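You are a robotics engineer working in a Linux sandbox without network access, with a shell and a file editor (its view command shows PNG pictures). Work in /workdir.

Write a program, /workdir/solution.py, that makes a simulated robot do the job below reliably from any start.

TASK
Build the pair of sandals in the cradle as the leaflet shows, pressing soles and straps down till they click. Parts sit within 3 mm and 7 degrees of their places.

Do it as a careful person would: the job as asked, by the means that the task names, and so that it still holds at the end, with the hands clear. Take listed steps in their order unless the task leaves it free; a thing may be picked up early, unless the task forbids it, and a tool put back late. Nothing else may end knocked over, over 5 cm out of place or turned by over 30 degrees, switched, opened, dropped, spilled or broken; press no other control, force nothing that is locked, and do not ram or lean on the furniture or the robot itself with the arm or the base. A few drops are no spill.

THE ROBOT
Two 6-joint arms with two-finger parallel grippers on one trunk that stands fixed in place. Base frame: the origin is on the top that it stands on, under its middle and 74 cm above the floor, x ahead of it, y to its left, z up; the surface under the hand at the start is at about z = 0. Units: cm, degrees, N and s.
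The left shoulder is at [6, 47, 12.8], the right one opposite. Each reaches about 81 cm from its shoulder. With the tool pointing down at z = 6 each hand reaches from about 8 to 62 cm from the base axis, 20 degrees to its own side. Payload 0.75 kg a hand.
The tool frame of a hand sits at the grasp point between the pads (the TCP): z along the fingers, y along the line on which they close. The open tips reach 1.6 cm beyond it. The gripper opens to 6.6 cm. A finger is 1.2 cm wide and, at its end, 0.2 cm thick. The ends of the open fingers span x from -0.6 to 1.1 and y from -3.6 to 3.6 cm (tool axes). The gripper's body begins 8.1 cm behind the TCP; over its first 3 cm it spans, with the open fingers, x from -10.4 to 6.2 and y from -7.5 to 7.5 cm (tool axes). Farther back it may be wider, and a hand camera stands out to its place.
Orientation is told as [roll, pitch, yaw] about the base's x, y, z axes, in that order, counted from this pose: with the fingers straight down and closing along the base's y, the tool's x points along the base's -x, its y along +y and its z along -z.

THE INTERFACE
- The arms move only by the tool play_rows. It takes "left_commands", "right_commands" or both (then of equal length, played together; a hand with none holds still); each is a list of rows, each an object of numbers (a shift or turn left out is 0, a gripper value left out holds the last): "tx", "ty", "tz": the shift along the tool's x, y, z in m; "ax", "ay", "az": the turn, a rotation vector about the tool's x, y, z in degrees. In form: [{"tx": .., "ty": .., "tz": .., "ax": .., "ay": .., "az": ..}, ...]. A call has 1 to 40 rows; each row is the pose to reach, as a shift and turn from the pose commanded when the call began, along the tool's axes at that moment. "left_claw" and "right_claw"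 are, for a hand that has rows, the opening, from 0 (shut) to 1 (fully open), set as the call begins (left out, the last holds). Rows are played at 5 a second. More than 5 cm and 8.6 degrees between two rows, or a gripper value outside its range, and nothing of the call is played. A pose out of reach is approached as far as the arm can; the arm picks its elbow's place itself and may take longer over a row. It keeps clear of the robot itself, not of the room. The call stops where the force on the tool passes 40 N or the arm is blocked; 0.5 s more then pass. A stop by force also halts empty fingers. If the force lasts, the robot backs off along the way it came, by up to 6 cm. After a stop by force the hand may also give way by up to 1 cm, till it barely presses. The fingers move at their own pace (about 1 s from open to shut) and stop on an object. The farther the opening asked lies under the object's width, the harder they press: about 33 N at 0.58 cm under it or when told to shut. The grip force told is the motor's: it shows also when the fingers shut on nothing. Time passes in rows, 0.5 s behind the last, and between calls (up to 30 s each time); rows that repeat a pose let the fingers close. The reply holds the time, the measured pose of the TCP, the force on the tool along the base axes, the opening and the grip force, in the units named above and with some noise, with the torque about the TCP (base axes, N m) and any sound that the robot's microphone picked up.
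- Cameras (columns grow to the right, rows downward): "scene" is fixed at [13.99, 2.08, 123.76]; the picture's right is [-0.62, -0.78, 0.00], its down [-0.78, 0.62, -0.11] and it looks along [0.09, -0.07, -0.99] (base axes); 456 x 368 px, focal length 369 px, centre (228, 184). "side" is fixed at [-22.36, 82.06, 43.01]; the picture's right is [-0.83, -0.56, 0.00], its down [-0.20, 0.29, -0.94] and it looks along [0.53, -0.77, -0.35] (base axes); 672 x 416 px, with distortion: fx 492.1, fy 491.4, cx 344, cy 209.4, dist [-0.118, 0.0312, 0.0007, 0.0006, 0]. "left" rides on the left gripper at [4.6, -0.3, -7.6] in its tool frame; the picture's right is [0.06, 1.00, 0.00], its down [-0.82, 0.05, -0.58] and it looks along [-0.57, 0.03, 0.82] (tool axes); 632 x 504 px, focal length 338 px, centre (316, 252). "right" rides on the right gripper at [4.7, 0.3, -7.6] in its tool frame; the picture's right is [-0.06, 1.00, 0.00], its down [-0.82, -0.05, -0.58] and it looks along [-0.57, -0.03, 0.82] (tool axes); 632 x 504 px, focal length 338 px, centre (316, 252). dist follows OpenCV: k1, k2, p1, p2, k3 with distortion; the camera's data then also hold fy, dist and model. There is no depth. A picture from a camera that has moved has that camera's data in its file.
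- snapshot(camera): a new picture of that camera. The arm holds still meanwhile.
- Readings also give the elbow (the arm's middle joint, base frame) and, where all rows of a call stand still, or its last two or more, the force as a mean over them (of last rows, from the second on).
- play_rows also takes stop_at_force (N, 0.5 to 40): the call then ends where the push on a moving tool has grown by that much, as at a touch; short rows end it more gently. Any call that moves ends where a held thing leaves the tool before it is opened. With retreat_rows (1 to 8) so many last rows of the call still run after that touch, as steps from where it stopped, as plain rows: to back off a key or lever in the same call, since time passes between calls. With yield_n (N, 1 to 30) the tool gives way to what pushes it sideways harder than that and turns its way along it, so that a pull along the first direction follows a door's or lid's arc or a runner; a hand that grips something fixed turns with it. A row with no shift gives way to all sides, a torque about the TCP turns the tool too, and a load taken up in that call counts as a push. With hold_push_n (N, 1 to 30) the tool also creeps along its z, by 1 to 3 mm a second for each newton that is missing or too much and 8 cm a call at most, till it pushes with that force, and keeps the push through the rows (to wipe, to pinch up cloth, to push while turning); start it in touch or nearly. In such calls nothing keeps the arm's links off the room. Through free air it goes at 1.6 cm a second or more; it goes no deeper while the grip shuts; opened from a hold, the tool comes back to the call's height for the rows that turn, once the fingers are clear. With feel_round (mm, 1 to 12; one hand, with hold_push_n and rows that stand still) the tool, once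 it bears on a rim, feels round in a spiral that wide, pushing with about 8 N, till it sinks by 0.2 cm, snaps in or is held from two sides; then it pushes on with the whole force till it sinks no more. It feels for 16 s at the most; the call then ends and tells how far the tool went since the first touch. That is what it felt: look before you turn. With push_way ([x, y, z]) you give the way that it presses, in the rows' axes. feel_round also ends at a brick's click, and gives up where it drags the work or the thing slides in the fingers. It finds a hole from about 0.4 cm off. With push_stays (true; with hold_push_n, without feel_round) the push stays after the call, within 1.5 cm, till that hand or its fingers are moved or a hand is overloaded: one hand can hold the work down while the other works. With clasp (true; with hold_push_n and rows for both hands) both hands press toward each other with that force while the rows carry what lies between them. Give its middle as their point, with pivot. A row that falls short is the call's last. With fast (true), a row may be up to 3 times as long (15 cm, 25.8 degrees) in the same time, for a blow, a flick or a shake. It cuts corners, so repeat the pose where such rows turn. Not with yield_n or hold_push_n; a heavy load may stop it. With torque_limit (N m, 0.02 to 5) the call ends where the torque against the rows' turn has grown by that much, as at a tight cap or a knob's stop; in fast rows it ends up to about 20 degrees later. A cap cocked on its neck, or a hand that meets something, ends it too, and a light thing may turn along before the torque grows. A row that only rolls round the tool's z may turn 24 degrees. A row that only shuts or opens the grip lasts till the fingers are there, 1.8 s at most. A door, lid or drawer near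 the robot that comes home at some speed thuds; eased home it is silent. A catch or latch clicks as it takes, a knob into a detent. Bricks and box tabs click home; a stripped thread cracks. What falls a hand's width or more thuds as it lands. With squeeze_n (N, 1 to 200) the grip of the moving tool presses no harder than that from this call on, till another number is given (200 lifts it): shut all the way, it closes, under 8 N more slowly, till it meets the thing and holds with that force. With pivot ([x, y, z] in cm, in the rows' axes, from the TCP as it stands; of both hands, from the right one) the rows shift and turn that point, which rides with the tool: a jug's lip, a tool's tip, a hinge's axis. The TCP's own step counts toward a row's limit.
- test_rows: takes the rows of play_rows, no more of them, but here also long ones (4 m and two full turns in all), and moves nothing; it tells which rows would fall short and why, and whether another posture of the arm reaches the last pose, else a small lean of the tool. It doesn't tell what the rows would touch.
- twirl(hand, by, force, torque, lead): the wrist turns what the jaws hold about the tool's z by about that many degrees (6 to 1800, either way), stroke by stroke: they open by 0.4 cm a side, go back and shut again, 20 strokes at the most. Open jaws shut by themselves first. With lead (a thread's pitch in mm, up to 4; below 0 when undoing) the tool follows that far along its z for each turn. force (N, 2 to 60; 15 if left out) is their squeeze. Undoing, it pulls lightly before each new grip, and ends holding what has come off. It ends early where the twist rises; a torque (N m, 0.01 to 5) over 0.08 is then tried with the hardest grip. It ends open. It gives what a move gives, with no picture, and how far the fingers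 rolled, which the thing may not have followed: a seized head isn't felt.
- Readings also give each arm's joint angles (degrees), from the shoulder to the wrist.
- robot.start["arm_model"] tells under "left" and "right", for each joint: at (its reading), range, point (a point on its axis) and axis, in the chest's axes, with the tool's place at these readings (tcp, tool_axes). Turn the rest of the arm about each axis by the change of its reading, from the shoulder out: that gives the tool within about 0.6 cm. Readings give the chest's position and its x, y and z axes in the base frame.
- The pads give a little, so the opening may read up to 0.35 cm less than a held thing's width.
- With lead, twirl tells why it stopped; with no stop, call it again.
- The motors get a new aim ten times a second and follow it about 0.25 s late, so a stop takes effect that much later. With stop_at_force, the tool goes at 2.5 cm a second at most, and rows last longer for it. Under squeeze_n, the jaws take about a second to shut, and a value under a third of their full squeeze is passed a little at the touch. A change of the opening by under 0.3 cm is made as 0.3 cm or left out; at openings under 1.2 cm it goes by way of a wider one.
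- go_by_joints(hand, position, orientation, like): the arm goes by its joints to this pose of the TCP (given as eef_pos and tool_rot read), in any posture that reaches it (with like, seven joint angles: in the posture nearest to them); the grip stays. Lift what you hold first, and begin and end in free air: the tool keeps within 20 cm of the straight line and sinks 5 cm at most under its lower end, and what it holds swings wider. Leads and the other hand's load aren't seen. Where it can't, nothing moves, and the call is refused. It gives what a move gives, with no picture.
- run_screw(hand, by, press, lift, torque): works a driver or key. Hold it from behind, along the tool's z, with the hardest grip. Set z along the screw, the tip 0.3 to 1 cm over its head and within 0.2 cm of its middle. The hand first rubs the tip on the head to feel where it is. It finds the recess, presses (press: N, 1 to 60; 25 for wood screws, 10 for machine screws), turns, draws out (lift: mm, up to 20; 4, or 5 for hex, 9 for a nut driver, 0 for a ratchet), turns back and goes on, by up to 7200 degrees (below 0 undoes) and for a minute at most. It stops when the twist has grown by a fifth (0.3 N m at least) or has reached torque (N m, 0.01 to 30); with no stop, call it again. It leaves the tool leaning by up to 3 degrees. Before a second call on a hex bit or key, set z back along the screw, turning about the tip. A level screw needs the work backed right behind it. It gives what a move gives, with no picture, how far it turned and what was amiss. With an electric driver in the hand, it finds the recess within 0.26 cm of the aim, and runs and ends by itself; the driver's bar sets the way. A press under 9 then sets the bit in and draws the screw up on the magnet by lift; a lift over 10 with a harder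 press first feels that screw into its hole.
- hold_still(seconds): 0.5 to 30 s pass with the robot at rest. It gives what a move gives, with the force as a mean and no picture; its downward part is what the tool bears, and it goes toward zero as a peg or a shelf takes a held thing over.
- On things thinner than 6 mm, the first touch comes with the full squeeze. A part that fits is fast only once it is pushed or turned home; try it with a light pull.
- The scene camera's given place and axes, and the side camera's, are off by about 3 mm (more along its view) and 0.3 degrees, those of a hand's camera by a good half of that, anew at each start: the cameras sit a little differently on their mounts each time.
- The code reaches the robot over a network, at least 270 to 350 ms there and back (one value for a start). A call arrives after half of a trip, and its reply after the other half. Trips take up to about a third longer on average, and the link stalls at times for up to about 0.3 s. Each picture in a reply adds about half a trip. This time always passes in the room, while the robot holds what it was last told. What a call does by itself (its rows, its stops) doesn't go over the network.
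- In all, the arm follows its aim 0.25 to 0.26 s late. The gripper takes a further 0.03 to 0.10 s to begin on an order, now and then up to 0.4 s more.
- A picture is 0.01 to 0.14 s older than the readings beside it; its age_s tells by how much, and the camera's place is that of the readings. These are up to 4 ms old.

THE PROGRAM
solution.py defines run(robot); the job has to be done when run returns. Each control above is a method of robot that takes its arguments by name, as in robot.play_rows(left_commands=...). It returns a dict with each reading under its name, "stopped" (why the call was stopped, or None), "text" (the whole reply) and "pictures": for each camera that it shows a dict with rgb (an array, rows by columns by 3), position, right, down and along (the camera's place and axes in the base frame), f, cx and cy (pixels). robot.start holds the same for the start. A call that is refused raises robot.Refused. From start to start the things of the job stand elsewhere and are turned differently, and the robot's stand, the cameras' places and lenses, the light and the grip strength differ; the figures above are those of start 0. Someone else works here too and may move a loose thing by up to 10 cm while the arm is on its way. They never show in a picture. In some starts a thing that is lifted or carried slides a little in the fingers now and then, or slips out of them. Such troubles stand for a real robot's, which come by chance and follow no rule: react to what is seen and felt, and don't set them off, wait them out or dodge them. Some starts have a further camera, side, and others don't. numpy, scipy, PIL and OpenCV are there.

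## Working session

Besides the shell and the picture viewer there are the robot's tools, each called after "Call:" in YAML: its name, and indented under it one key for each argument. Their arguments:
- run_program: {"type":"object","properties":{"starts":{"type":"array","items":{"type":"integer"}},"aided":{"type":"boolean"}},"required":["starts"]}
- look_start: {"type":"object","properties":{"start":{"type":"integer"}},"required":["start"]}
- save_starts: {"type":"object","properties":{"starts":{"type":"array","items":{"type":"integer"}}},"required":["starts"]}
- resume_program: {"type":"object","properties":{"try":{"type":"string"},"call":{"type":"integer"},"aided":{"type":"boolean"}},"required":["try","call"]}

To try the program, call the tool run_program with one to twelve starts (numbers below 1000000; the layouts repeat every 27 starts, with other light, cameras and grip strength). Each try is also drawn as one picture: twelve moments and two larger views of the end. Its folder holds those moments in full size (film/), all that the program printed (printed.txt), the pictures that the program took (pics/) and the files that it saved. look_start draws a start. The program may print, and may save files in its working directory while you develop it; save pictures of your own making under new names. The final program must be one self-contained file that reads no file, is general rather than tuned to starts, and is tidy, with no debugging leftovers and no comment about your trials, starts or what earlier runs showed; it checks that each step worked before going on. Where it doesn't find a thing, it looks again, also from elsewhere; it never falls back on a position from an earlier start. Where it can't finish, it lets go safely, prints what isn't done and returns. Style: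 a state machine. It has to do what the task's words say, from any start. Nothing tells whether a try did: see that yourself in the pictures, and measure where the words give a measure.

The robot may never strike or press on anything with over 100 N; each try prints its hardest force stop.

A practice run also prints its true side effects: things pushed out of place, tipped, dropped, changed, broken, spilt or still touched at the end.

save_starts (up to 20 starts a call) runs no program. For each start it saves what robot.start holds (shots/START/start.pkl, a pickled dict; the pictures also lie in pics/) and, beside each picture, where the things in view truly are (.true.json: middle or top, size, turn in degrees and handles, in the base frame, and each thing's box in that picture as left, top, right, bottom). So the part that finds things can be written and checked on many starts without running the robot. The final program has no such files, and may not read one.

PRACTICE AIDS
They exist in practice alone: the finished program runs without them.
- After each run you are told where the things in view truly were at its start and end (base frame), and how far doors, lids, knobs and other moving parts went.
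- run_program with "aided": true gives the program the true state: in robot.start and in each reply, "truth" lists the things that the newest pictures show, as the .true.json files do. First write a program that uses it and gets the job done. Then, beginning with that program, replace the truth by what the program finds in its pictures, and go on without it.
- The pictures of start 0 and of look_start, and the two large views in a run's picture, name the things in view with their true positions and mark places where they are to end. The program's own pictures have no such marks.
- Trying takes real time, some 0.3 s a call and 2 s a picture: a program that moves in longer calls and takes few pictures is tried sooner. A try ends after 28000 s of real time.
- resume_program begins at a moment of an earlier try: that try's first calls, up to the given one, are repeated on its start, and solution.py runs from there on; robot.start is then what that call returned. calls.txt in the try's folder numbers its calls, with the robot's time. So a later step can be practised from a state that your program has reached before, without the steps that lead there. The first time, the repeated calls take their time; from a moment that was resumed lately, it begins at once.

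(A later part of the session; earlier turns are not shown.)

```bash
cd /workdir; cat src/a_geometry.py src/d_arm.py src/e_kinds.py
```

```text
"""Builds the pair of sandals in the cradle, in the order of the leaflet.

Lengths are in cm and angles in degrees. A pose is a 4 x 4 matrix.
"""
import itertools
from dataclasses import dataclass, replace
from functools import cache, cached_property

import cv2
import numpy as np
from numpy.linalg import inv, norm
from scipy.interpolate import CubicSpline
from scipy.spatial import ConvexHull
from scipy.spatial.transform import Rotation


class Trouble(Exception):
    """A step didn't work out."""


# ------------------------------------------------------------------ geometry

X, Y, Z = 0, 1, 2


def spin(axis, degrees):
    angle = np.radians(degrees)
    i, j = (axis + 1) % 3, (axis + 2) % 3
    pose = np.zeros(np.shape(angle) + (4, 4))
    pose[..., 3, 3] = pose[..., axis, axis] = 1
    pose[..., i, i] = pose[..., j, j] = np.cos(angle)
    pose[..., j, i], pose[..., i, j] = np.sin(angle), -np.sin(angle)
    return pose


def shift(x=0.0, y=0.0, z=0.0):
    pose = np.tile(np.eye(4), np.broadcast(x, y, z).shape + (1, 1))
    pose[..., X, 3], pose[..., Y, 3], pose[..., Z, 3] = x, y, z
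    return pose


def to_pose(step):
    """The pose for six numbers: a shift and a rotation vector."""
    pose = shift(*step[:3])
    pose[:3, :3] = cv2.Rodrigues(np.radians(step[3:]))[0]
    return pose


def to_step(pose):
    return np.r_[pose[:3, 3], Rotation.from_matrix(pose[:3, :3]).as_rotvec(degrees=True)]


def put(pose, points):
    moved = np.asarray(points, float) @ np.swapaxes(pose[..., :3, :3], -1, -2)
    return moved + (pose[..., None, :3, 3] if np.ndim(points) > 1 else pose[..., :3, 3])


def raised(pose, height):
    return shift(z=height) @ pose


def flat(x, y, yaw):
    return shift(x, y) @ spin(Z, yaw)


def nudged(pose, step, pivot):
    """The pose shifted and turned by a step in the outer axes, about a point given in its own."""
    centre = shift(*put(pose, pivot))
    return centre @ to_pose(step) @ inv(centre) @ pose


def apart(first, second):
    """The distance and the angle between two poses."""
    step = to_step(inv(first) @ second)
    return norm(step[:3]), norm(step[3:])


def unit(vectors):
    return vectors / np.maximum(norm(vectors, axis=-1, keepdims=True), 1e-12)


def grid(*axes):
    return np.stack(np.meshgrid(*axes, indexing="ij"), -1).reshape(-1, len(axes))


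DOWN = spin(Y, 180)
from a_geometry import *
# ---------------------------------------------------------------------- arms

LOWEST = np.array([-165, -95, 12, -150, 14, -168])
HIGHEST = np.array([165, 66, 168, 150, 121, 168])
SAG = np.array([0, 0.095, 0.115, 0.25, 0, 0])
PLAY = np.array([0.25, 0.15, 0, 0.19, 0.13, 0.3])
PLAY_PER_LOAD = np.array([0, 0.045, 0.076, 0, 0, 0])
GIVE = np.array([0.25, 0.21, 0.24, 0.7, 0.7, 3]) / 100  # degrees per N cm


class Link:
    """The robot, with its last readings and what it has heard."""

    def __init__(self, robot):
        self.robot, self.readings, self.clicks = robot, robot.start, 0

    def call(self, control, **arguments):
        try:
            reply = getattr(self.robot, control)(**arguments)
        except self.robot.Refused as refusal:
            raise Trouble(f"{control} was refused: {refusal}") from None
        if control != "snapshot":
            self.readings = reply
        self.clicks += any(word in str(reply.get("heard")) for word in ("snap", "click"))
        return reply


class Stopped(Trouble):
    """The robot ended a move early."""


class Arm:
    """One arm. A posture is six joint angles as the motors read them."""

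    def __init__(self, link, hand):
        self.link, self.hand = link, hand
        self.side = 1 if hand == "left" else -1
        self.shoulder = np.array([6, 47 * self.side, 12.8])
        self.errors = np.zeros(14)
        self.command = None

    def reading(self, name):
        return self.link.readings[f"{self.hand}_{name}"]

    def links(self, posture):
        """The frames of the six joints and of the tool, along the last axis but two."""
        q = np.moveaxis(posture, -1, 0)
        steps = (shift(*self.shoulder) @ spin(Z, q[0]), spin(Y, q[1]), shift(6, 0, 30) @ spin(Y, q[2] - 90),
                 shift(30) @ spin(X, q[3]), spin(Y, q[4]), spin(X, q[5]), shift(19.97) @ spin(Y, 90))
        return np.stack(list(itertools.accumulate(steps, np.matmul)), -3)

    def nominal(self, posture):
        return self.links(posture)[..., 6, :, :]

    @staticmethod
    def levers(frames, point):
        """The torque that each joint needs to push up at a point, per newton."""
        axes = np.stack([frames[..., j, :3, k] for j, k in enumerate((Z, Y, Y, X, Y, X))], -2)
        return np.cross(axes, point[..., None, :] - frames[..., :6, :3, 3])[..., Z]

    def load(self, posture):
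        """Roughly the torque of the arm's weight on each joint."""
        frames = self.links(posture)
        weights = ((0.139, frames[..., 2, :3, 3]), (0.072, frames[..., 3, :3, 3]), (0.12, put(frames[..., 6, :, :], [-1, 0, -12])))
        return sum(mass * self.levers(frames, point) * (np.arange(6) < carriers) for (mass, point), carriers in zip(weights, (2, 3, 6)))

    def bend(self, posture, errors):
        return errors[:6] + np.r_[0, errors[6], errors[7] - 0.065, 0, 0, 0] * self.load(posture)

    def tool(self, posture, errors=None):
        """Where the tool truly is at this posture."""
        errors = self.errors if errors is None else errors
        return self.nominal(posture + self.bend(posture, errors)) @ to_pose(errors[8:])

    def invert(self, pose):
        """The joint angles for a nominal pose; NaN where it is out of reach."""
        wrist = pose[..., :3, 3] - 19.97 * pose[..., :3, Z] - self.shoulder
        upper, reach = np.hypot(6, 30), norm(wrist, axis=-1)
        reach = np.where((reach > 5) & (reach < upper + 29.9), reach, np.nan)
        crook = np.degrees(np.arctan2(6, 30))
        base = np.degrees(np.arctan2(wrist[..., Y], wrist[..., X]))
        lift = np.degrees(np.arccos(wrist[..., Z] / reach) - np.arccos((36 + reach ** 2) / (2 * upper * reach))) - crook
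        elbow = 180 + crook - np.degrees(np.arccos((1836 - reach ** 2) / (60 * upper)))
        rest = spin(Y, 90 - lift - elbow) @ spin(Z, -base) @ pose @ spin(Y, -90)
        wrist = np.degrees([np.arctan2(rest[..., 1, 0], -rest[..., 2, 0]), np.arccos(np.clip(rest[..., 0, 0], -1, 1)),
                            np.arctan2(rest[..., 0, 1], rest[..., 0, 2])])
        return np.stack([base, lift, elbow, *wrist], -1)

    def solve(self, pose):
        """The posture that truly puts the tool at this pose."""
        posture = self.invert(pose @ inv(to_pose(self.errors[8:])))
        return posture - self.bend(posture, self.errors)

    def told_pose(self):
        roll, pitch, yaw = self.reading("tool_rot")
        return shift(*self.reading("eef_pos")) @ spin(Z, yaw) @ spin(Y, pitch) @ spin(X, roll) @ DOWN

    @property
    def posture(self):
        """The joint readings, sharpened by the finer reading of the tool's pose."""
        q = np.delete(self.reading("joint angles"), 2) * [-self.side, 1, 1, -self.side, 1, -self.side]
        poses = self.nominal(q + np.r_[np.zeros((1, 6)), 0.1 * np.eye(6)])
        weight = np.array([3, 3, 3, 1, 1, 1])
        back = inv(poses[0])
        slopes = np.array([to_step(back @ pose) * weight / 0.1 for pose in poses[1:]])
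        return q + np.linalg.solve(slopes @ slopes.T + np.eye(6), slopes @ (to_step(back @ self.told_pose()) * weight))

    @property
    def pose(self):
        return self.tool(self.posture)

    def lead(self, posture, way):
        """What to command so that soft, sticking joints that move this way arrive at the posture."""
        load = self.load(posture)
        return posture + SAG * load + way * (PLAY + PLAY_PER_LOAD * np.abs(load))

    def anchor(self):
        """Makes the commanded pose known. The hand must be in free air."""
        self.command = self.lead(self.posture, 0)
        pose = self.nominal(self.command)
        angles = Rotation.from_matrix((pose @ DOWN)[:3, :3]).as_euler("xyz", degrees=True)
        self.link.call("go_by_joints", hand=self.hand, position=pose[:3, 3].tolist(), orientation=angles.tolist(),
                       like=list(self.reading("joint angles")))

    def play(self, commands, opening=None, **options):
        """Plays commanded postures as rows."""
        rows = [self.command]
        for command in commands:
            poses = self.nominal(np.linspace(rows[-1], command, 7))
            distance, angle = 6 * np.max([apart(*pair) for pair in zip(poses, poses[1:])], 0)
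            count = int(max(distance / 4, angle / 6.5, np.abs(command - rows[-1]).max() / 7)) + 1
            rows += list(np.linspace(rows[-1], command, count + 1)[1:])
        if opening is not None:
            options[f"{self.hand}_claw"] = float(np.clip(opening / 6.6, 0, 1))
        for first in range(1, len(rows), 18):
            batch = np.array(rows[first:first + 18])
            steps = [to_step(pose) / [100, 100, 100, 1, 1, 1] for pose in inv(self.nominal(self.command)) @ self.nominal(batch)]
            options[f"{self.hand}_commands"] = [dict(zip(("tx", "ty", "tz", "ax", "ay", "az"), step.tolist())) for step in steps]
            stopped = self.link.call("play_rows", **options)["stopped"]
            self.command = self.posture if stopped else batch[-1]
            if stopped:
                raise Stopped(stopped)

    def follow(self, postures, opening=None):
        if np.isnan(postures).any():
            raise Trouble("a pose is out of reach")
        last, commands = self.posture, []
        way = np.sign(self.command - self.lead(last, 0))
        for posture in postures:
            way = np.where(np.abs(posture - last) > 0.02, np.sign(posture - last), way)
            commands.append(self.lead(posture, way))
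            last = posture
        self.play(commands, opening)

    def straight(self, start, goal, pace):
        step = to_step(inv(start) @ goal)
        count = int(max(norm(step[:3]) / pace, norm(step[3:]) / 6)) + 1
        return self.solve(np.array([start @ to_pose(step * (k + 1) / count) for k in range(count)]))

    def line(self, goal, pace=1.5, opening=None):
        self.follow(self.straight(self.pose, goal, pace), opening)

    def sink(self, depth, pace=0.3):
        """Lowers the command straight down, leaving each joint's lead as it is."""
        pose, count = self.pose, int(abs(depth) / pace) + 1
        postures = self.solve(raised(pose, -np.linspace(0, depth, count + 1)))
        if np.isnan(postures).any():
            raise Trouble("a pose is out of reach")
        self.play(self.command + np.r_[postures[1:], postures[[-1, -1]]] - postures[0])

    def close_in(self, goal, point, tolerance):
        """Brings a point of the tool to where it is at goal, from above and with no joint turning back on the way."""
        end = self.solve(goal)
        step = self.solve(raised(goal, 0.5)) - end
        backward = np.array([put(self.tool(end + nudge), point)[X] for nudge in np.eye(6)]) < put(goal, point)[X]
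        way = np.where(np.abs(step) > 0.06, np.sign(step), np.where(backward, 1, -1))
        step = way * np.maximum(np.abs(step), 0.3)
        for attempt in range(5):
            self.follow([end + k * step for k in (4, 3, 2)])
            for k in (1, 0):
                move = -way * np.maximum(-way * (end + k * step - self.posture), 0)
                self.play(self.command + np.outer([0.5, 1] if k else [0.5, 1, 1, 1], move))
            miss = put(self.pose, point) - put(goal, point)
            if norm(miss[:2]) < tolerance + 0.015 * attempt:
                break
        return miss

    def rub(self, centre, radius):
        """Goes twice round a pose, spiralling out and in again."""
        along = np.arange(1, 19) / 18
        radii, angles = radius * np.interp(along, [0, 0.3, 0.8, 1], [0.3, 1, 1, 0]), np.pi + 4 * np.pi * along
        self.follow(self.solve(shift(radii * np.cos(angles), radii * np.sin(angles)) @ centre))

    def bear_down(self, point, force, rows):
        """Pushes straight down at a point of the tool with about so many newtons more, as each joint gives."""
        frames = self.links(self.posture)
        change = -force * GIVE * self.levers(frames, put(frames[6], point))
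        self.play(self.command + np.outer(np.arange(1, rows + 1) / rows, change))

    def relax(self):
        """Stops pushing."""
        self.play([self.lead(self.posture, 0)] * 2)

    def grip(self, opening, force=200):
        self.play([self.command] * 7, opening, squeeze_n=force)
        return self.reading("opening")
from c_vision import *
# ------------------------------------------------------------------ the parts


@dataclass
class Pinch:
    """Where the pads can meet a part: the middle between them, with y along the line on which they close."""
    frame: np.ndarray
    width: float
    slants: range  # of the tool about that line, from the frame's -z
    cost: float = 0
    final: bool = False  # whether the part can be built in from this hold
    tips: float = None  # the height of the fingertips above the part's foot, where that is to be kept
    skews: tuple = (0,)  # of the tool against that line; the part turns by as much when the pads close


@dataclass
class Grasp:
    """A pose of the tool in a part's axes, with the opening that it comes with. The fields may be arrays of many."""
    pose: np.ndarray
    width: float
    opening: float
    cost: float
    final: bool
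    skew: float

    def __getitem__(self, which):
        return Grasp(*(np.asarray(values)[which] for values in vars(self).values()))

    @property
    def release(self):
        return np.minimum(self.opening, self.width + 1.2)

    @property
    def closed(self):
        """The grasp once the part has settled between the pads."""
        return replace(self, pose=self.pose @ shift(*PAD) @ spin(X, -self.skew) @ shift(*-PAD), skew=0 * self.skew)


def grasps_for(shape, pinches):
    hulls, rows = [ConvexHull(piece).equations for piece in FINGER], []
    for pinch in pinches:
        for slant, roll, skew in itertools.product(pinch.slants, (0, 180), pinch.skews):
            pose = pinch.frame @ spin(Y, -slant) @ DOWN @ spin(Z, roll) @ spin(X, skew) @ shift(*-PAD)
            if pinch.tips:
                pose = raised(pose, pinch.tips - put(pose, FINGERTIP)[:, Z].min())
            points = put(inv(pose), shape.cloud[::len(shape.cloud) // 700 + 1])
            points[:, Y] = np.abs(points[:, Y])
            inside = [((points - [0, pinch.width / 2 + 0.25 + abs(skew) / 50, 0]) @ hull[:, :3].T + hull[:, 3]).max(1) < 0 for hull in hulls]
            if not np.any(inside) and points[:, Z].min() > -5.2:
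                rows += [(pose, pinch.width, min(pinch.width + room, 6.6), pinch.cost + cost + abs(skew) / 10, pinch.final, skew)
                         for room, cost in ((1.8, 0), (0.8, 1.2))]
    return Grasp(*map(np.array, zip(*rows)))


@dataclass(eq=False)
class Kind:
    name: str
    shapes: dict  # by side: 1 is left, -1 right
    pinches: list  # on the left one
    rests: list  # the turns in which it can lie
    turns: np.ndarray  # the turns that leave it the same
    place: tuple  # where it belongs on the left sandal
    entry: float  # how far above its place it first touches
    stages: list  # the heights above its place at which it may catch, each with the radius to rub it round
    squeeze: float
    presses: list  # the points on which to press it till it clicks
    soft: bool = False
    distinct: tuple = (1,) * 6  # how well its outline tells each of the six numbers of its pose

    @property
    def paint(self):
        return self.shapes[1].paint

    @property
    def handed(self):
        return self.shapes[1] is not self.shapes[-1]

    @cache
    def grasps(self, side):
        mirror = np.diag([1, side if self.handed else 1, 1, 1])
        return grasps_for(self.shapes[side], [replace(pinch, frame=mirror @ pinch.frame @ mirror) for pinch in self.pinches])

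    def offset(self, side):
        """Where it belongs in the axes of its sandal."""
        return shift(*np.multiply(self.place, [1, side, 1]))


SAME = np.eye(4)[None]
ALL_ROUND = range(-180, 180, 15)
SOLE_TOP = OUTSOLE + MIDSOLE


def sole(name, make, waists, tips, height, entry, squeeze, top=None, soft=True):
    pinches = [Pinch(shift(x, y), width, slants, 0.8 * (k > 0) + cost + 10 * more, True, tips + more)
               for k, (x, y, width) in enumerate(waists) for more in (0, 0.2)
               for slants, cost in (([0], 0), ([-14, 14], 0.15), ([-28, 28], 0.6))]
    return Kind(name, {side: make(side) for side in (1, -1)}, pinches, [np.eye(4)], SAME, (0, 0, height), entry, [(0, 0.3)], squeeze,
                [(x, 0.1, top) for x in (0.7, 3.7, -2.4) if top], soft)


def cushion():
    pinches = [Pinch(np.eye(4), 2.33, [slant], slant / 50, True, 1.0) for slant in (0, 15, 30, 48)]
    pinches.append(Pinch(shift(z=0.78) @ spin(X, 90), 1.57, [0], 2))
    turns = spin(Z, np.arange(0, 360, 24))
    return Kind("heel cushion", dict.fromkeys((1, -1), make_cushion()), pinches, [np.eye(4), spin(Y, 90)],
                np.r_[turns, turns @ shift(z=1.57) @ DOWN], (*POCKET, SOLE_TOP - 0.87), 0.87, [(0.45, 0.45), (0.05, 0.2)], 15, [],
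                distinct=(1, 1, 0.1, 0.02, 0.02, 1))


def strap(name, shape, pinches, rests, turns, presses):
    place = (*SLOTS[name][:2], SOLE_TOP - 0.96)
    return Kind(name, dict.fromkeys((1, -1), shape), pinches, rests, turns, place, 0.96 + FOOTBED,
                [(1.25, 0.25), (0.55, 0.25), (0.05, 0)], 20, presses)


def arched(name, paint, height):
    line, normals = arch(name, 9)
    width = 2 * line[:, 0].max() + 0.26
    pinches = [Pinch(shift(x, 0, height), width, slants, cost + more, True) for x, cost in ((-0.1, 0), (-0.36, 0.6))
               for slants, more in (([0, 12, 24, 42, 48, 54], 0), ([35, 61], 0.3), ([68], 1))]
    pinches += [Pinch(shift(x, 0, z), width, range(75, 151, 15), 0.5 - x) for x in (-0.1, -0.36) for z in (1.2, 2.2)]
    pinches += [Pinch(shift(-0.2, *point) @ spin(X, np.degrees(np.arctan2(normal[1], normal[0]))), 0.28, range(45, 136, 15), 1)
                for point, normal in zip(line[::2], normals[::2])]
    pinches.append(Pinch(shift(z=line[4, 1] - 0.2) @ spin(Z, 90), 1.55, range(-45, 46, 15), 1.5))
    return strap(name, make_arch(name, paint), pinches, [spin(Y, 90), np.eye(4)], spin(Z, [0, 180]),
                 [(0, 0, line[4, 1] + 0.14)])


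def heel_strap():
    pinches = [Pinch(shift(z=4.2), 4.31, [slant], abs(slant + 8) / 40, True) for slant in range(-32, 25, 8)]
    pinches += [Pinch(shift(z=z), 4.31, ALL_ROUND, 0.5) for z in (1.2, 4.4)]
    for y, z in grid([-2.024, 2.024], [1.5, 4.5]):
        pinches += [Pinch(shift(0, y, z), 0.27, ALL_ROUND, 1.5, skews=(0, -12, 12, -24, 24) if z > 4 else (0,)),
                    Pinch(shift(0, y, z) @ spin(Z, 90), 1.34, ALL_ROUND, 1.5)]
    pinches.append(Pinch(shift(LOOP[-1][X], 0, 4.5) @ spin(Z, 90), 0.26, ALL_ROUND, 1.5))
    rests = [spin(Y, -44.5), spin(X, 180), spin(X, 90), spin(X, -90), spin(Y, 90)]
    return strap("heel strap", make_heel_strap(), pinches, rests, SAME, [(0, y, 5.15) for y in (-2.024, 2.024)])


WAISTS = [(-2.37, 0.19, 4.98), (-4.1, 0.13, 5.0), (-0.9, 0.24, 5.16)]
NOTCHES = [(-2.37, 0.19, 4.88), (-0.68, 0.215, 3.61), (-3.95, 0.14, 3.55)]
# In the order of the leaflet.
KINDS = [sole("outsole", make_outsole, WAISTS, 0.18, 0, 0.5, 12),
         sole("cork midsole", make_midsole, WAISTS, 0.35, OUTSOLE, 0.75, 25, MIDSOLE, soft=False),
         cushion(),
         sole("footbed", make_footbed, NOTCHES, 0.15, SOLE_TOP, 0.7, 13, FOOTBED),
         arched("toe strap", YELLOW, 2.65), arched("middle strap", ORANGE, 2.9), arched("ankle strap", RED, 3.35), heel_strap()]


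@dataclass(eq=False)
class Thing:
    shape: Shape
    pose: np.ndarray
    kind: Kind = None
    side: int = 0
    fits: dict = None  # by side: the pose, and how many edge points show and fit
    weight: float = 0  # how much speaks for it
    moves: int = 0  # how often it was laid aside

    @property
    def cloud(self):
        return put(self.pose, self.shape.cloud)

    @property
    def middle(self):
        return put(self.pose, self.shape.middle)

    @property
    def grounded(self):
        """Its pose with the foot on the bench, where it was seen about there."""
        lowest = put(self.pose, self.shape.corners)[:, Z].min()
        return raised(self.pose, -lowest) if lowest < 0.4 else self.pose

    @property
    def fit(self):
        shown, fitting = self.fits[self.side][1]
        return fitting / (shown + 1)

    def offset_from(self, pose):
        """How far it is at most from lying in a pose, along each of that pose's axes."""
        corners = put(inv(pose @ self.kind.turns) @ self.pose, self.shape.corners)
        offsets = np.abs(corners - self.shape.corners).max(1)
        return offsets[norm(offsets, axis=1).argmin()]

    def take_side(self, side):
        self.side, self.shape, self.pose = side, self.kind.shapes[side], self.fits[side][0]
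```

```bash
cd /workdir; cat src/e_room.py src/h_plan.py
```

```text
from e_kinds import *
from d_arm import *
# ----------------------------------------------------------------- obstacles

CELL = 0.25
MAP_X, MAP_Y = np.arange(-45, 95, CELL), np.arange(-90, 90, CELL)
MARGINS = ((0, -0.3), (0.25, 0.1), (0.9, 0.7), (1.8, 1.6))  # sideways and upward
BRUSHING = 7
PARK = np.array([0, -35, 110, 0, 105, 0.0])
POISE, HOVER = 1.7, 3.9
NOTHING = np.zeros((0, 3))
UPPER_ARM, FOREARM = grid([-3.5], [-4, 4], [22, 33.5]), grid([-4, 5, 14, 23, 32], [-4, 4], [-3.5, 3.5])
# Changes of shoulder and elbow that lift the hand or draw it in, for the way round an obstacle.
DETOURS = [np.array([0, lift, bend, 0, 0, 0]) for lift, bend in
           ((0, 0), (-4, 0), (-8, 2), (-12, 14), (-15, 2), (4, -14), (-26, 30), (-26, 10), (12, -30), (-42, 44), (-42, 15))]


def room_heights(cradle, leaflet):
    """The heights of the walls, the leaflet, the next table and the robot's stand, cell by cell."""
    cells = level(grid(MAP_X, MAP_Y), 0)
    x, y = cells[:, X], cells[:, Y]
    on_bench, on_leaflet = put(inv(cradle.pose), cells), put(inv(leaflet.pose), cells)
    to_arm = np.hypot(x - 6, np.abs(y) - 47)
    heights = np.max([100 * ((on_bench[:, X] > BENCH_TO[X]) | (on_bench[:, Y] < BENCH_FROM[Y])),
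                      3 * (on_bench[:, Y] > BENCH_TO[Y] + 2), 30 * (on_bench[:, Y] > BENCH_TO[Y] + 12),
                      np.interp(on_leaflet[:, X], *EASEL.T) * (np.abs(on_leaflet[:, Y]) < 21),
                      16 * (np.hypot(x, y) < 5.5), 100 * ((x < 3.5) & (np.abs(y) < 3.5)),
                      5 * (to_arm < 11), 17 * (to_arm < 8), 12 * ((x < 6) & (np.abs(np.abs(y) - 47) < 8))], 0)
    return heights.reshape(len(MAP_X), len(MAP_Y)).astype("f4")


def strain(postures):
    """0 in the middle of the joints' ranges, about 1 near their ends."""
    beyond = np.maximum([-120, -60, 45, -70, 40, -150] - postures, postures - [120, 45, 145, 70, 108, 150])
    return ((beyond.clip(0) / [30, 20, 22, 40, 13, 18]) ** 2).sum(-1)


def stand_off(tool, distance=5):
    return raised(tool, POISE) @ shift(z=-distance)


def cells_of(points):
    rows = np.rint((points[..., X] - MAP_X[0]) / CELL).astype(int).clip(0, len(MAP_X) - 1)
    return rows, np.rint((points[..., Y] - MAP_Y[0]) / CELL).astype(int).clip(0, len(MAP_Y) - 1)


def height_map(points, empty=0, extreme=np.fmax):
    heights = np.full((len(MAP_X), len(MAP_Y)), empty, "f4")
    extreme.at(heights, cells_of(points), points[:, Z].astype("f4"))
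    return heights


def widen(heights, sideways, upward):
    size = 2 * round(sideways / CELL) + 1
    wide = cv2.dilate(heights, cv2.getStructuringElement(cv2.MORPH_ELLIPSE if size < 20 else cv2.MORPH_RECT, (size, size)))
    return wide + upward * (wide > 0)


class Obstacles:
    """What one arm has to keep clear of while the other is parked."""

    def __init__(self, arm, room, things, floor=0.0, doubt=0.0):
        heights = np.maximum(room, height_map(np.concatenate([NOTHING, *(thing.cloud for thing in things)]), empty=floor))
        heights[np.ix_(MAP_X < 35, np.abs(MAP_Y + 47 * arm.side) < 10)] = 100
        self.arm, self.maps = arm, [widen(widen(heights, doubt, doubt), *margin) for margin in MARGINS]

    def touches(self, points):
        cells = cells_of(points)
        return [(points[..., Z] < heights[cells]).any(-1) for heights in self.maps]

    def crowding(self, postures, opening, cargo=NOTHING):
        """For each posture: 0 where the arm has room, more where it is tight, infinite where it would hit or can't go."""
        cost = np.full(len(postures), np.inf)
        k = np.flatnonzero(((postures > LOWEST) & (postures < HIGHEST)).all(-1))
        links, tools = self.arm.links(postures[k]), self.arm.tool(postures[k])
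        tips = put(tools, fingers(FINGER_SKIN, np.broadcast_to(opening, len(postures))[k]))
        tips = np.concatenate([tips, put(tools, cargo)], 1)
        bulk = np.concatenate([put(tools, BODY_SKIN), put(links[:, 1], UPPER_ARM), put(links[:, 2], FOREARM)], 1)
        (hit, brushed, near, close), (_, _, bumped, grazed) = self.touches(tips), self.touches(bulk)
        hit |= bumped | (bulk[..., Z] < 1).any(-1)
        for link, axis, radius in ((1, Z, 6), (2, X, 3.5)):
            local = put(inv(links[:, link]) @ tools, BODY_SKIN[BODY_SKIN[:, Z] > -14])
            local[..., axis] -= local[..., axis].clip(0, 30)
            hit |= ((local ** 2).sum(-1) < radius ** 2).any(-1)
        cost[k] = np.where(hit, np.inf, BRUSHING * brushed + near + 0.3 * close + grazed)
        return cost

    def effort(self, tools, opening):
        """How hard it is to come down to these tool poses, if need be without a look from farther back."""
        shape, tools = tools.shape[:-2], tools.reshape(-1, 4, 4)
        postures = self.arm.solve(np.array([tools, raised(tools, HOVER), stand_off(tools)]))
        cost = np.where(((postures > LOWEST) & (postures < HIGHEST))[:2].all((0, 2)), strain(postures[:2]).max(0), np.inf)
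        opening = np.broadcast_to(opening, shape).ravel()
        for posture, most in ((postures[0], np.inf), (postures[2], 0.7)):
            k = np.flatnonzero(np.isfinite(cost))
            cost[k] += np.minimum(self.crowding(posture[k], opening[k]), most)
        return cost.reshape(shape)

    def vantage(self, tool, opening):
        """The posture for a look at what lies between the fingers in this pose."""
        postures = self.arm.solve(np.array([stand_off(tool), stand_off(tool, 2.5), raised(tool, HOVER)]))
        return postures[np.argmin(self.crowding(postures, opening) + strain(np.nan_to_num(postures)) / 2 + [0, 1, 2])]

    def route(self, start, goal, opening, cargo=NOTHING):
        """Postures that lead from start to goal, as low and as directly as there is room for."""
        pairs = sorted(np.ndindex(len(DETOURS), len(DETOURS)), key=lambda pair: sum(pair) + max(pair))
        ways = [[start + DETOURS[i], goal + DETOURS[j]] for i, j in pairs]
        dice = np.random.default_rng(0)
        for _ in range(400):
            first, middle, last = dice.choice(DETOURS[1:], 3)
            between = start + (goal - start) * dice.random(6) + middle + dice.normal(0, [15, 6, 10, 10, 10, 20])
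            ways.append([start + first, between, goal + last])
        best, chosen = np.inf, None
        for rank, way in enumerate(ways):
            if best <= 0.05 * rank or rank > len(pairs) and best < 40:
                break
            stops = [start, *np.clip(way, LOWEST + 1, HIGHEST - 1), goal]
            path = np.concatenate([np.linspace(a, b, int(np.abs((b - a) * [1, 1, 0.8, 0.4, 0.4, 0.25]).max() / 1.2) + 2)[1:]
                                   for a, b in zip(stops, stops[1:])])
            costs = self.crowding(path, opening, cargo)
            at_start, at_goal = ((np.cumsum(some < BRUSHING) == 0) & (np.arange(len(path)) < 4) for some in (costs, costs[::-1]))
            cost = np.where(at_start | at_goal[::-1], 3, np.where(costs < BRUSHING, costs, np.inf)).sum() + 0.05 * rank
            if cost < best:
                best, chosen = cost, np.array(stops[1:])
        if chosen is None:
            raise Trouble(f"the {self.arm.hand} arm finds no free way")
        return chosen
from g_bench import *
# ------------------------------------------------------------------ planning

OUT_OF_REACH = 20


@dataclass
class Move:
    """One arm takes one part to a pose: into the sandal of a side, or aside to be built in there later."""
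    cost: float
    arm: Hand
    part: Thing
    grasp: Grasp
    target: np.ndarray
    side: int
    builds: bool
    clear_of: tuple = ()  # the parts that it makes way for


def cheapest(moves):
    return min((move for move in moves if move and move.cost < np.inf), key=lambda move: move.cost, default=None)


def letting_go(grasps):
    return replace(grasps.closed, opening=grasps.release)


class Descents:
    """The grasps with which a hand can come straight down on a part that lies in one attitude, pads about level."""

    def __init__(self, part, pose, grasps):
        tools = pose @ part.kind.turns[:, None] @ grasps.pose
        lean = np.abs(tools[..., Z, Y])
        turn, k = np.nonzero((lean < 0.6) & (tools[..., Z, Z] < -0.3))
        points = put(tools[turn, k], fingers(FINGER_SKIN, grasps.opening[k]))
        free = ~(points[..., Z] < height_map(put(pose, part.shape.cloud), empty=-9)[cells_of(points)]).any(-1)
        self.size, self.turn, self.k = lean.shape, turn[free], k[free]
        self.tools, self.openings = part.kind.turns[self.turn] @ grasps.pose[self.k], grasps.opening[self.k]
        self.costs = 4 * lean[self.turn, self.k] + grasps.cost[self.k]

    def efforts(self, obstacles, poses):
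        """How hard it is to hold the part in these poses: by pose, by the part's turn and by grasp."""
        efforts = np.full((len(poses), *self.size), np.inf)
        efforts[:, self.turn, self.k] = obstacles.effort(poses[:, None] @ self.tools, self.openings) + self.costs
        return efforts


class Planner:
    """Finds moves for one part that is meant for the sandal of a side, leaving some other parts out of account."""

    def __init__(self, bench, arms, part, side, without=()):
        self.bench, self.part, self.kind, self.side = bench, part, part.kind, side
        self.obstacles = {arm: bench.obstacles(arm, part, *without) for arm in arms}
        self.grasps = self.kind.grasps(part.side)

    def takes(self):
        """For each arm, the grasps with which it can take the part where it lies, the best first."""
        pose, takes = self.part.grounded, {}
        descents = Descents(self.part, pose, self.grasps)
        for arm, obstacles in self.obstacles.items():
            efforts = descents.efforts(obstacles, pose[None])[0]
            grasps = replace(self.grasps, pose=self.kind.turns[efforts.argmin(0)] @ self.grasps.pose, cost=efforts.min(0))
            if np.isfinite(grasps.cost).any():
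                takes[arm] = grasps[grasps.cost.argsort()[:np.isfinite(grasps.cost).sum()]]
        return takes

    def seatings(self, arm, grasps, leeway=0.0):
        """By turn and grasp: how hard it is to build the part in."""
        goal = raised(self.bench.goal(self.kind, self.side), leeway)
        descents = Descents(self.part, goal, replace(letting_go(grasps), cost=np.where(grasps.final, 0, np.inf)))
        return 1.5 * descents.efforts(self.obstacles[arm], goal[None])[0] + grasps.cost

    def build_in(self, takes, leeway=0.0):
        moves = []
        for arm, grasps in takes.items():
            costs = self.seatings(arm, grasps, leeway)
            turn, k = np.unravel_index(costs.argmin(), costs.shape)
            target = self.bench.goal(self.kind, self.side) @ self.kind.turns[turn]
            moves.append(Move(costs.min(), arm, self.part, grasps[k], target, self.side, True))
        return cheapest(moves)

    def free_spots(self, taken):
        """Places on the bench with room for the part, the handiest first, and their costs."""
        room = cv2.distanceTransform((~taken).astype(np.uint8), cv2.DIST_L2, 5) * CELL
        spots = level(grid(np.arange(4, 70, 3.0), np.arange(-66, 67, 3.0)), 0)
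        spots = spots[self.bench.holds(spots, -8) & (room[cells_of(spots)] > 3)]
        costs = (0.03 * norm(spots - self.part.middle, axis=1) + 0.03 * norm(spots - self.bench.cradle.middle, axis=1)
                 - 0.2 * room[cells_of(spots)].clip(0, 8))
        return zip(spots[costs.argsort()], np.sort(costs) - costs.min(initial=np.inf))

    def lay_aside(self, takes, leeway=0.0, clear_of=()):
        """A move to a free place from which the part can best be built in."""
        best, shape = None, self.part.shape
        taken = np.all([obstacles.maps[-1] > 0 for obstacles in self.obstacles.values()], 0)
        for thing in clear_of:
            taken |= widen(height_map(thing.cloud), 4, 0) > 0
        spots, cloud = list(self.free_spots(taken)), shape.cloud[::len(shape.cloud) // 200 + 1]
        finals = self.grasps[self.grasps.final & (self.grasps.cost < 1.2)]
        seatings = {arm: self.seatings(arm, finals).min(0) for arm in self.obstacles}
        for rank, rest in enumerate(resting(shape, *self.kind.rests[:2]) if takes else []):
            agains = {arm: Descents(self.part, rest, replace(finals, cost=costs)[np.isfinite(costs)]) for arm, costs in seatings.items()}
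            leaves = {arm: Descents(self.part, rest, letting_go(grasps[:60])) for arm, grasps in takes.items()}
            for tried, (spot, detour) in enumerate(spots[:30] + spots[30::4]):
                if best and (best.cost < 3 * rank + detour + 3 or tried > 30 and best.cost < 10):
                    break
                poses = shift(*spot) @ spin(Z, np.arange(0, 360, 20)) @ rest
                poses = poses[~taken[cells_of(put(poses, cloud))].any(-1)]
                onward = np.min([again.efforts(self.obstacles[arm], poses).min((1, 2), initial=OUT_OF_REACH)
                                 for arm, again in agains.items()], 0)
                poses, onward = poses[onward.argsort()[:8]], np.sort(onward)[:8]
                for arm, leave in leaves.items() if len(poses) else ():
                    costs = leave.efforts(self.obstacles[arm], raised(poses, leeway)) + onward[:, None, None] + detour + 3 * rank
                    i, turn, k = np.unravel_index(costs.argmin(), costs.shape)
                    target = poses[i] @ self.kind.turns[turn]
                    best = cheapest([best, Move(costs.min(), arm, self.part, takes[arm][k], target, self.side, False, clear_of)])
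        return best

    def best(self, takes):
        """Builds the part in, or first lays it aside where that is much easier."""
        direct = self.build_in(takes)
        if direct and direct.cost < 5.5:
            return direct
        aside = self.lay_aside(takes)
        return cheapest([direct, aside and replace(aside, cost=aside.cost + 1.5 + 3 * self.part.moves)])


def next_move(bench, arms, part, builds=True, waiting=()):
    """The next move toward building a part in, or only toward getting it out of the way of those that are waiting."""
    side, waiting = bench.side_for(part), (*waiting, part)
    goal = Thing(part.shape, bench.goal(part.kind, side))
    above = bench.over(part, 0.35) + (bench.over(goal, 50) if builds else [])
    if len(waiting) > 4:
        return None
    for other in above:
        if other not in waiting:
            return next_move(bench, arms, other, False, waiting)

    def plan(*without):
        planner = Planner(bench, arms, part, side, without)
        return planner.best(planner.takes()) if builds else planner.lay_aside(planner.takes(), clear_of=waiting[:-1])

    move = plan()
    if move and (move.cost < OUT_OF_REACH or not builds):
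        return move
    neighbours = [other for other in bench.loose if other not in waiting
                  and (other in bench.near(part.middle, 11) or builds and other in bench.near(goal.middle, 11))]
    eased = plan(*neighbours) if neighbours else None
    if eased and (not move or eased.cost < OUT_OF_REACH):
        gains = [(cheapest([plan(other)]) or replace(eased, cost=99)).cost + 0.1 * norm(other.middle - part.middle) for other in neighbours]
        for k in np.argsort(gains):
            if clearing := next_move(bench, arms, neighbours[k], False, waiting):
                return clearing
    return move


def plan_press(bench, arms, point, likely):
    """The arm and the tool's pose for pressing on a point of a sandal with the shut fingertips."""
    yaw, slant, heading = grid([-90, 90, -60, 60, -120, 120], [0, 12, 24], np.arange(0, 360, 45)).T
    tools = point @ spin(Z, heading) @ spin(Y, slant) @ spin(Z, yaw - heading) @ DOWN @ shift(*-TIP)
    costs = [bench.obstacles(arm).effort(raised(tools, 0.6), 0) + slant / 12 + np.abs(np.abs(yaw) - 90) / 60 + (arm is not likely)
             for arm in arms]
    if np.isinf(costs).all():
        raise Trouble("no hand can press there")
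    i, k = np.unravel_index(np.argmin(costs), np.shape(costs))
    return arms[i], tools[k]
```

```bash
cd /workdir; cat src/g_bench.py
```

```text
from f_sight import *
# ------------------------------------------------------- what is on the bench


def share(votes):
    return votes[0] / (votes.sum() + 1e-6)


def well_fitted(counts, least=0.5):
    return counts[1] > least * (counts[0] + 10)


def evidence(view, paint, known):
    """For each pixel: 1 where the paint shows and no known thing accounts for it, -1 where its background shows."""
    table = np.zeros(UNSEEN + 1, "f4")
    table[[CORK, BROWN]] = -0.25 if paint in STRAP_PAINTS else -1
    table[[BENCH, WHITE]], table[GREY], table[paint] = -1, -0.5 * (paint != WHITE), 1
    scores = table[view.paints]
    for thing in known:
        if thing.shape.paint == paint:
            scores[view.silhouette(thing.shape, thing.pose, 2) & (scores > 0)] = 0
    return scores


class Witnesses:
    """The views that best show one spot, asked about a thing of one paint."""

    def __init__(self, views, spot, paint, known, count=6):
        def worth(view):
            near = view.shows(view.project(spot + grid([-2, 0, 2], [-2, 0, 2], [0.5]))).mean()
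            return near * (put(inv(view.camera), spot)[Z] > 3) / norm(view.camera[:3, 3] - spot)

        self.views = sorted((view for view in views if worth(view) > 0.006), key=worth, reverse=True)[:count]
        self.scores = [evidence(view, paint, known) for view in self.views]
        self.distances = [cv2.distanceTransform((view.paints != paint).astype(np.uint8), cv2.DIST_L2, 5) for view in self.views]

    def votes(self, shape, pose):
        """How many square centimetres of the silhouettes speak for the shape being there, and how many against."""
        votes = np.zeros(2)
        for view, scores in zip(self.views, self.scores):
            inside = cv2.erode(view.silhouette(shape, pose).astype(np.uint8), np.ones((2, 2), np.uint8))
            seen = scores[inside > 0] * (put(inv(view.camera) @ pose, shape.middle)[Z] / view.focal) ** 2
            votes += seen.clip(0).sum(), -seen.clip(None, 0).sum()
        return votes

    def contain(self, shape, pose):
        """Moves the shape till it lies within its paint in all the views."""
        points = shape.edges[::len(shape.edges) // 130 + 1]
        points = points[:, 0] - 0.05 * (points[:, 2] + points[:, 3])
        backs = [inv(view.camera) for view in self.views]

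        def misses(step):
            placed, errors, weights = nudged(pose, step, shape.middle), [], []
            for view, back, scores, distances in zip(self.views, backs, self.scores, self.distances):
                seen = put(back @ placed, points)
                pixels = view.pixels(seen).astype("f4")[None]
                errors.append(cv2.remap(distances, pixels, None, cv2.INTER_LINEAR)[0] * seen[:, Z] / view.focal)
                weights.append(cv2.remap(scores, pixels, None, cv2.INTER_NEAREST)[0] != 0)
            return np.concatenate(errors), 60.0 * np.concatenate(weights)

        step, lean = np.zeros(6), 15 if shape.paint in STRAP_PAINTS else 0.5
        for scale in (4, 1.5, 0.6, 0.3):
            step = settle(misses, step, np.array([2, 2, 1 if len(self.views) > 1 else 0.1, lean, lean, 25]), scale, 2)
        return nudged(pose, step, shape.middle)


def trace(views, shape, pose, others, slack=(0.4, 0.4, 0.3, 4, 4, 6), reaches=(5, 3, 2, 2)):
    """Lays the edges of a shape on those in the views. Returns its pose and how many edge points show and fit."""
    backs = [inv(view.camera) for view in views]

    def scenes(step):
        placed = nudged(pose, step, shape.middle)
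        return [[(shape, back @ placed), *((other.shape, back @ other.pose) for other in others)] for back in backs]

    step, counts = align(views, scenes, slack, reaches, fitted=1)
    return nudged(pose, step, shape.middle), counts.sum(0)


def trace_lying(views, shape, pose, others):
    """Like trace, but a sole or a cushion is taken to lean only if that fits clearly better."""
    if shape.paint in STRAP_PAINTS:
        return trace(views, shape, pose, others)
    steady = trace(views, shape, pose, others, (0.4, 0.4, 0.3, 0.05, 0.05, 6))
    leaning = trace(views, shape, steady[0], others, (0.4, 0.4, 0.5, 8, 8, 6), (8, 6, 4, 2, 2))
    return leaning if leaning[1][1] > steady[1][1] + 0.12 * steady[1][0] else steady


class Bench:
    """Where the fixtures, the loose parts and the parts that are built in are."""

    def __init__(self, fixtures):
        self.cradle, *self.racks, self.leaflet = fixtures
        self.loose, self.built = [], []
        self.room = room_heights(self.cradle, self.leaflet)

    @property
    def things(self):
        return [self.cradle, *self.racks, *self.built, *self.loose]

    def goal(self, kind, side):
        return self.cradle.pose @ seat(side) @ kind.offset(side)

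    def spots(self, around=None, radius=np.inf):
        """Points of the bench on which a part could lie."""
        spots = put(self.cradle.pose, level(grid(*(np.arange(low + 1, high, 3.0) for low, high in zip(BENCH_FROM, BENCH_TO))), 0))
        spots = spots[(widen(self.room, 1, 0)[cells_of(spots)] == 0) & (spots[:, X] > -4)]
        return spots if around is None else spots[norm(spots[:, None, :2] - np.array(around)[:, :2], axis=2).min(1) < radius]

    def side_for(self, part):
        """The sandal that a loose part is best built into."""
        done = [other.side for other in self.of(part.kind, self.built)]
        twins = [other for other in self.of(part.kind, self.loose) if other is not part]
        if part.kind.handed or done:
            return -done[0] if done else part.side
        return 1 if part.middle[Y] > (twins[0] if twins else self.cradle).middle[Y] else -1

    def obstacles(self, arm, *without, floor=0):
        return Obstacles(arm, self.room, [thing for thing in self.things if thing not in without], floor)

    def over(self, thing, depth):
        """The loose parts that lie over a thing, or no more than this depth below its top."""
        top = height_map(thing.cloud, np.nan)
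        return [part for part in self.loose if part is not thing and norm(part.middle - thing.middle) < 18
                and (height_map(part.cloud, np.nan, np.fmin) > top - depth).sum() > 2]

    def near(self, spot, reach, but=None):
        return [thing for thing in self.things if thing is not but
                and norm(put(thing.pose, thing.shape.cloud[::9]) - spot, axis=1).min() < reach]

    def loose_near(self, pose):
        return [part for part in self.loose if norm(part.middle - pose[:3, 3]) < 20]

    def holds(self, points, margin=0.0):
        local = put(inv(self.cradle.pose), points)[..., :2]
        return ((local > BENCH_FROM - margin) & (local < BENCH_TO + margin)).all(-1)

    def read(self, view):
        """Labels the view's paints, leaving out what is not on the bench."""
        view.find_paints(view.arm.tint)
        rows, columns = view.paints.shape
        coarse = grid(np.arange(0.5, rows, 2), np.arange(0.5, columns, 2))[:, ::-1]
        beyond = ~self.holds(view.spot(coarse, 0), -0.4).reshape((rows + 1) // 2, -1).repeat(2, 0).repeat(2, 1)
        view.paints[beyond[:rows, :columns] | view.blocked | view.silhouette(LEAFLET, self.leaflet.pose, 4)] = UNSEEN

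    def blobs(self, views, paint, least):
        """The patches of a paint, the largest first, each with its view, its pixels and its area."""
        found = []
        for view in views:
            mask = cv2.morphologyEx((view.paints == paint).astype(np.uint8), cv2.MORPH_OPEN, np.ones((2, 2), np.uint8))
            for thing in self.things:
                if thing.shape.paint == paint:
                    mask[view.silhouette(thing.shape, thing.pose, 4)] = 0
            count, labels, stats, centres = cv2.connectedComponentsWithStats(mask)
            for k in np.flatnonzero(stats[1:, cv2.CC_STAT_AREA] > 60) + 1:
                depth = put(inv(view.camera), view.spot(centres[k], 0.8))[Z]
                area = stats[k, cv2.CC_STAT_AREA] * (depth / view.focal) ** 2
                if area > least and norm(view.spot(centres[k], 0.8) - view.camera[:3, 3]) < 58:
                    found.append((area / depth, view, np.argwhere(labels == k)[:, ::-1]))
        return [item[1:] for item in sorted(found, key=lambda item: -item[0])]

    def guesses(self, view, pixels, kinds, tilts):
        """The kinds and poses that could make a patch, the most likely first."""
        under = [put(thing.pose, thing.shape.corners)[:, Z].max() for thing in (self.cradle, *self.built)
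                 if thing.shape.paint in (GREY, WHITE, CORK, BROWN)
                 and view.silhouette(thing.shape, thing.pose)[tuple(pixels.T[::-1])].mean() > 0.3]
        spot = view.spot(pixels.mean(0), max(under, default=0) + 0.8) - [0, 0, 0.8]
        scores, found = evidence(view, kinds[0].paint, self.things), []
        for kind in kinds:
            shape, (cell, pace) = kind.shapes[1], (0.3, 6) if kind.handed else (0.16, 12)
            for rest in resting(shape, *[tilt @ turn for turn in kind.rests for tilt in tilts]):
                matches = view.search(scores, shape, spin(Z, np.arange(0, 360, pace)) @ rest, spot,
                                      0.5 * np.ptp(shape.corners, axis=0).max(), cell)
                other = next(match for match in matches if apart(match[2], matches[0][2])[1] > 80)
                found += [(match[0], kind, match[2]) for match in (matches[0], other)]
        found.sort(key=lambda item: -item[0])
        return [(kind, pose) for strength, kind, pose in found[:8] if strength > 0.55 * found[0][0]]

    def identify(self, views, view, pixels, kinds):
        """The part that makes a patch, if any does."""
        spot = view.spot(pixels.mean(0), 0.8)
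        witnesses, others = Witnesses(views, spot, kinds[0].paint, self.things), self.near(spot, 14)
        found, rivals = [], []
        for tilts in (SAME, np.r_[spin(X, [-35, 35]), spin(Y, [-35, 35])])[:1 if kinds[0].handed else 2]:
            for kind, pose in self.guesses(view, pixels, kinds, tilts) if witnesses.views else []:
                pose = witnesses.contain(kind.shapes[1], pose)
                votes = witnesses.votes(kind.shapes[1], pose)
                found.append((share(votes), Thing(kind.shapes[1], pose, kind, weight=votes @ [1, -2])))
            found.sort(key=lambda item: -item[1].weight)
            if not found or not 0.4 < found[0][0] < 0.88:
                break
        for agreement, part in found:
            new = not any(rival.kind is part.kind and rival.offset_from(part.pose).max() < 0.6 for rival in rivals)
            if (new and agreement > 0.75 and part.weight > 0.7 * found[0][1].weight and len(rivals) < 3
                    and view.silhouette(part.shape, part.pose, 3)[tuple(pixels.T[::-1])].mean() > 0.3):
                part.fits = {side: trace_lying(witnesses.views, shape, part.pose, others)
                             for side, shape in part.kind.shapes.items() if part.kind.handed or side > 0}
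                part.take_side(max(part.fits, key=lambda side: part.fits[side][1][1]))
                rivals.append(part)
        return max((part for part in rivals if part.fit > 0.5), key=lambda part: part.fit * part.weight ** 0.5, default=None)

    @property
    def due(self):
        """The kind whose turn it is."""
        return next((kind for kind in KINDS if len(self.of(kind, self.built)) < 2), None)

    def seated_parts(self, views):
        """The parts, not known so far, that show in the places that are to be filled next."""
        found = []
        for side in (1, -1):
            part = Thing(self.due.shapes[side], raised(self.goal(self.due, side), 0.1), self.due, side, weight=np.inf)
            if not any(norm(other.middle - part.middle) < 2 for other in self.of(self.due, self.things)):
                if self.confirm(part, Witnesses(views, part.middle, self.due.paint, [], 3).views, 0) and self.in_place(part, side, 0.2):
                    found.append(part)
        return found

    def take_stock(self, views):
        """Brings the list of loose parts up to date with what these views show."""
        for view in views:
            self.read(view)
        unseen = []
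        for part in list(self.loose):
            votes = Witnesses(views, part.middle, part.kind.paint, []).votes(part.shape, part.pose)
            if votes.sum() < 2:
                unseen.append(part)
            elif share(votes) < 0.6:
                self.loose.remove(part)
        seated = self.seated_parts(views)
        self.loose += seated
        for paint in dict.fromkeys(kind.paint for kind in KINDS):
            kinds = [kind for kind in KINDS if kind.paint == paint and len(self.of(kind, self.built)) < 2]
            new, patience = [part for part in seated if part.kind in kinds], 6
            for view, pixels in self.blobs(views, paint, 14 if kinds[0].handed else 1.2) if kinds else []:
                known = any(view.silhouette(part.shape, part.pose, 4)[tuple(pixels.T[::-1])].mean() > 0.6 for part in new)
                if patience and not known:
                    part = self.identify(views, view, pixels, kinds)
                    patience -= not part
                    if part:
                        new.append(part)
                        self.loose.append(part)
            for kind in kinds:
                self.weed(kind, self.of(kind, new), self.of(kind, unseen))

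    def weed(self, kind, new, unseen):
        """Keeps no more than a pair of a kind, and of soles a left and a right one."""
        while len(self.of(kind, self.things)) > 2:
            moved = [part for part in unseen if min(norm(part.middle - other.middle) for other in new) < 14]
            extra = moved[0] if moved else min(self.of(kind, self.loose), key=lambda part: part.weight)
            self.loose.remove(extra)
            new, unseen = [part for part in new if part is not extra], [part for part in unseen if part is not extra]
        pair = self.of(kind, self.things)
        new = [part for part in new if part.fits]
        if kind.handed and new and len(pair) == 2 and pair[0].side == pair[1].side:
            unsure = min(new, key=lambda part: abs(part.fits[1][1][1] - part.fits[-1][1][1]))
            unsure.take_side(-unsure.side)

    @staticmethod
    def of(kind, things):
        return [thing for thing in things if thing.kind is kind]

    def confirm(self, part, views, lenience):
        """Brings a loose part's pose up to date from close views. Tells if it is still about where it was."""
        others = self.near(part.middle, 14, part)
        witnesses = Witnesses(views, part.middle, part.kind.paint, others)
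        for attempt in range(2 if witnesses.views else 0):
            start = witnesses.contain(part.shape, part.pose) if attempt else part.grounded
            lean = 4 if part.kind.paint in STRAP_PAINTS else 0.7
            pose, counts = trace(views, part.shape, start, others, np.multiply((0.4, 0.4, 0.1, lean, lean, 6), part.kind.distinct), (12, 8, 5, 3, 2))
            painted = share(witnesses.votes(part.shape, pose)) + lenience
            if well_fitted(counts, 0.5 - lenience) and painted > 0.8 or well_fitted(counts, 0.66 - lenience) and painted > 0.5:
                part.pose = pose
                return True
        return False

    def register(self, view, side, hiding):
        """Fits the cradle and the sandals, which have some play in it, to a view.

        Returns the motion from where the sandal of this side should be to where this arm finds it.
        """
        back, pivot = inv(view.camera), view.camera[:3, 3] + 14 * view.camera[:3, Z]
        own = [part for part in self.built if part.side == side]
        things = [*own, *(part for part in self.built if part.side != side), self.cradle,
                  *(rack for rack in self.racks if norm(rack.middle - pivot) < 30)]

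        def motion(numbers, which, play):
            sandal = self.cradle.pose @ seat(which)
            return nudged(np.eye(4), numbers[:6], pivot) @ sandal @ flat(*play) @ inv(sandal)

        def scenes(numbers):
            motions = {which: motion(numbers, which, play) for which, play in ((side, numbers[6:9]), (-side, numbers[9:]), (0, (0, 0, 0)))}
            return [[*((thing.shape, back @ motions[thing.side] @ thing.pose) for thing in things),
                     *((thing.shape, back @ thing.pose) for thing in hiding)]]

        slack = [0.15, 0.15, 0.1, 0.25, 0.25, 0.25] + [0.08, 0.08, 0.5] * 2
        numbers, _ = align([view], scenes, slack, (9, 5, 3), fitted=len(things))
        if own:
            scene = scenes(numbers)[0]
            outlines = [view.outline(shape, pose, scene) for shape, pose in scene[:len(own)]]
            points = np.concatenate([put(part.pose, outline[0]) for part, outline in zip(own, outlines)])
            plays = grid(np.linspace(-0.3, 0.3, 15), np.linspace(-0.3, 0.3, 15), np.linspace(-1.5, 1.5, 11))
            scores = view.on_edges(view.slopes(0.8), put(back @ motion(numbers, side, plays.T), points),
                                   np.concatenate([outline[2] for outline in outlines]))
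            numbers[6:9] = plays[np.argmax(scores - 10 * norm(plays / slack[6:9], axis=1))]
        numbers, counts = align([view], scenes, slack, (3, 2, 2), numbers, len(things))
        if not well_fitted(counts[0], 0.45):
            raise Trouble("the cradle doesn't look as it should")
        return motion(numbers, side, numbers[6:9])

    def in_place(self, part, side, slack=0.0):
        """Whether a part is where it belongs, or only waits to be pressed home."""
        sideways = 0.55 if len(part.kind.turns) > 2 else 0.3
        return (part.offset_from(raised(self.goal(part.kind, side), 0.12)) - slack < [sideways, sideways, 0.33]).all()


def fit_held(view, part, hold, width, others=()):
    """The pose in the tool's axes of the part between the fingers; None if it isn't there."""
    back, shape = inv(view.arm.lens), part.shape
    tool = view.camera @ back
    squash = min((view.arm.reading("opening") + 0.15) / width, 1) if part.kind.soft else 1
    view.find_paints(view.arm.tint)
    scores = evidence(view, part.kind.paint, []) * ~view.blocked

    def moved(start, numbers):
        return nudged(start, numbers[:6], put(inv(start), PAD))

    def squashed(pose, more=0):
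        return pose @ np.diag([1, squash + more, 1, 1])

    def cover(pose):
        return scores[view.silhouette(shape, tool @ squashed(pose))]

    def slid():
        steps = grid(np.linspace(-1.6, 1.6, 5), [0], [-0.5, 0.3, 1.1], [0], np.arange(-48, 49, 8), [0])
        poses = [moved(hold, step * part.kind.distinct) for step in steps]
        return sorted(poses, key=lambda pose: -cover(pose).sum())[:3]

    def fit(start):
        def scenes(numbers):
            return [[(shape, back @ squashed(moved(start, numbers), numbers[6])),
                     *((other.shape, inv(view.camera) @ other.pose) for other in others)]]

        slack = [*np.multiply([0.4, 0.08, 0.3, 2, 8, 2], part.kind.distinct), 0.05 if part.kind.soft else 1e-4]
        numbers, counts = align([view], scenes, slack, (16, 10, 6, 3, 2), fitted=1)
        pose = moved(start, numbers)
        painted = (cover(pose) > 0).sum() > 0.25 * len(cover(pose))
        return counts[0, 1] / (counts[0, 0] + 10) - 0.2 * (not painted), pose

    quality, pose = fit(hold)
    if quality < 0.65:
        quality, pose = max([(quality, pose), *map(fit, slid())], key=lambda found: found[0])
    return pose if quality > 0.45 else None
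```

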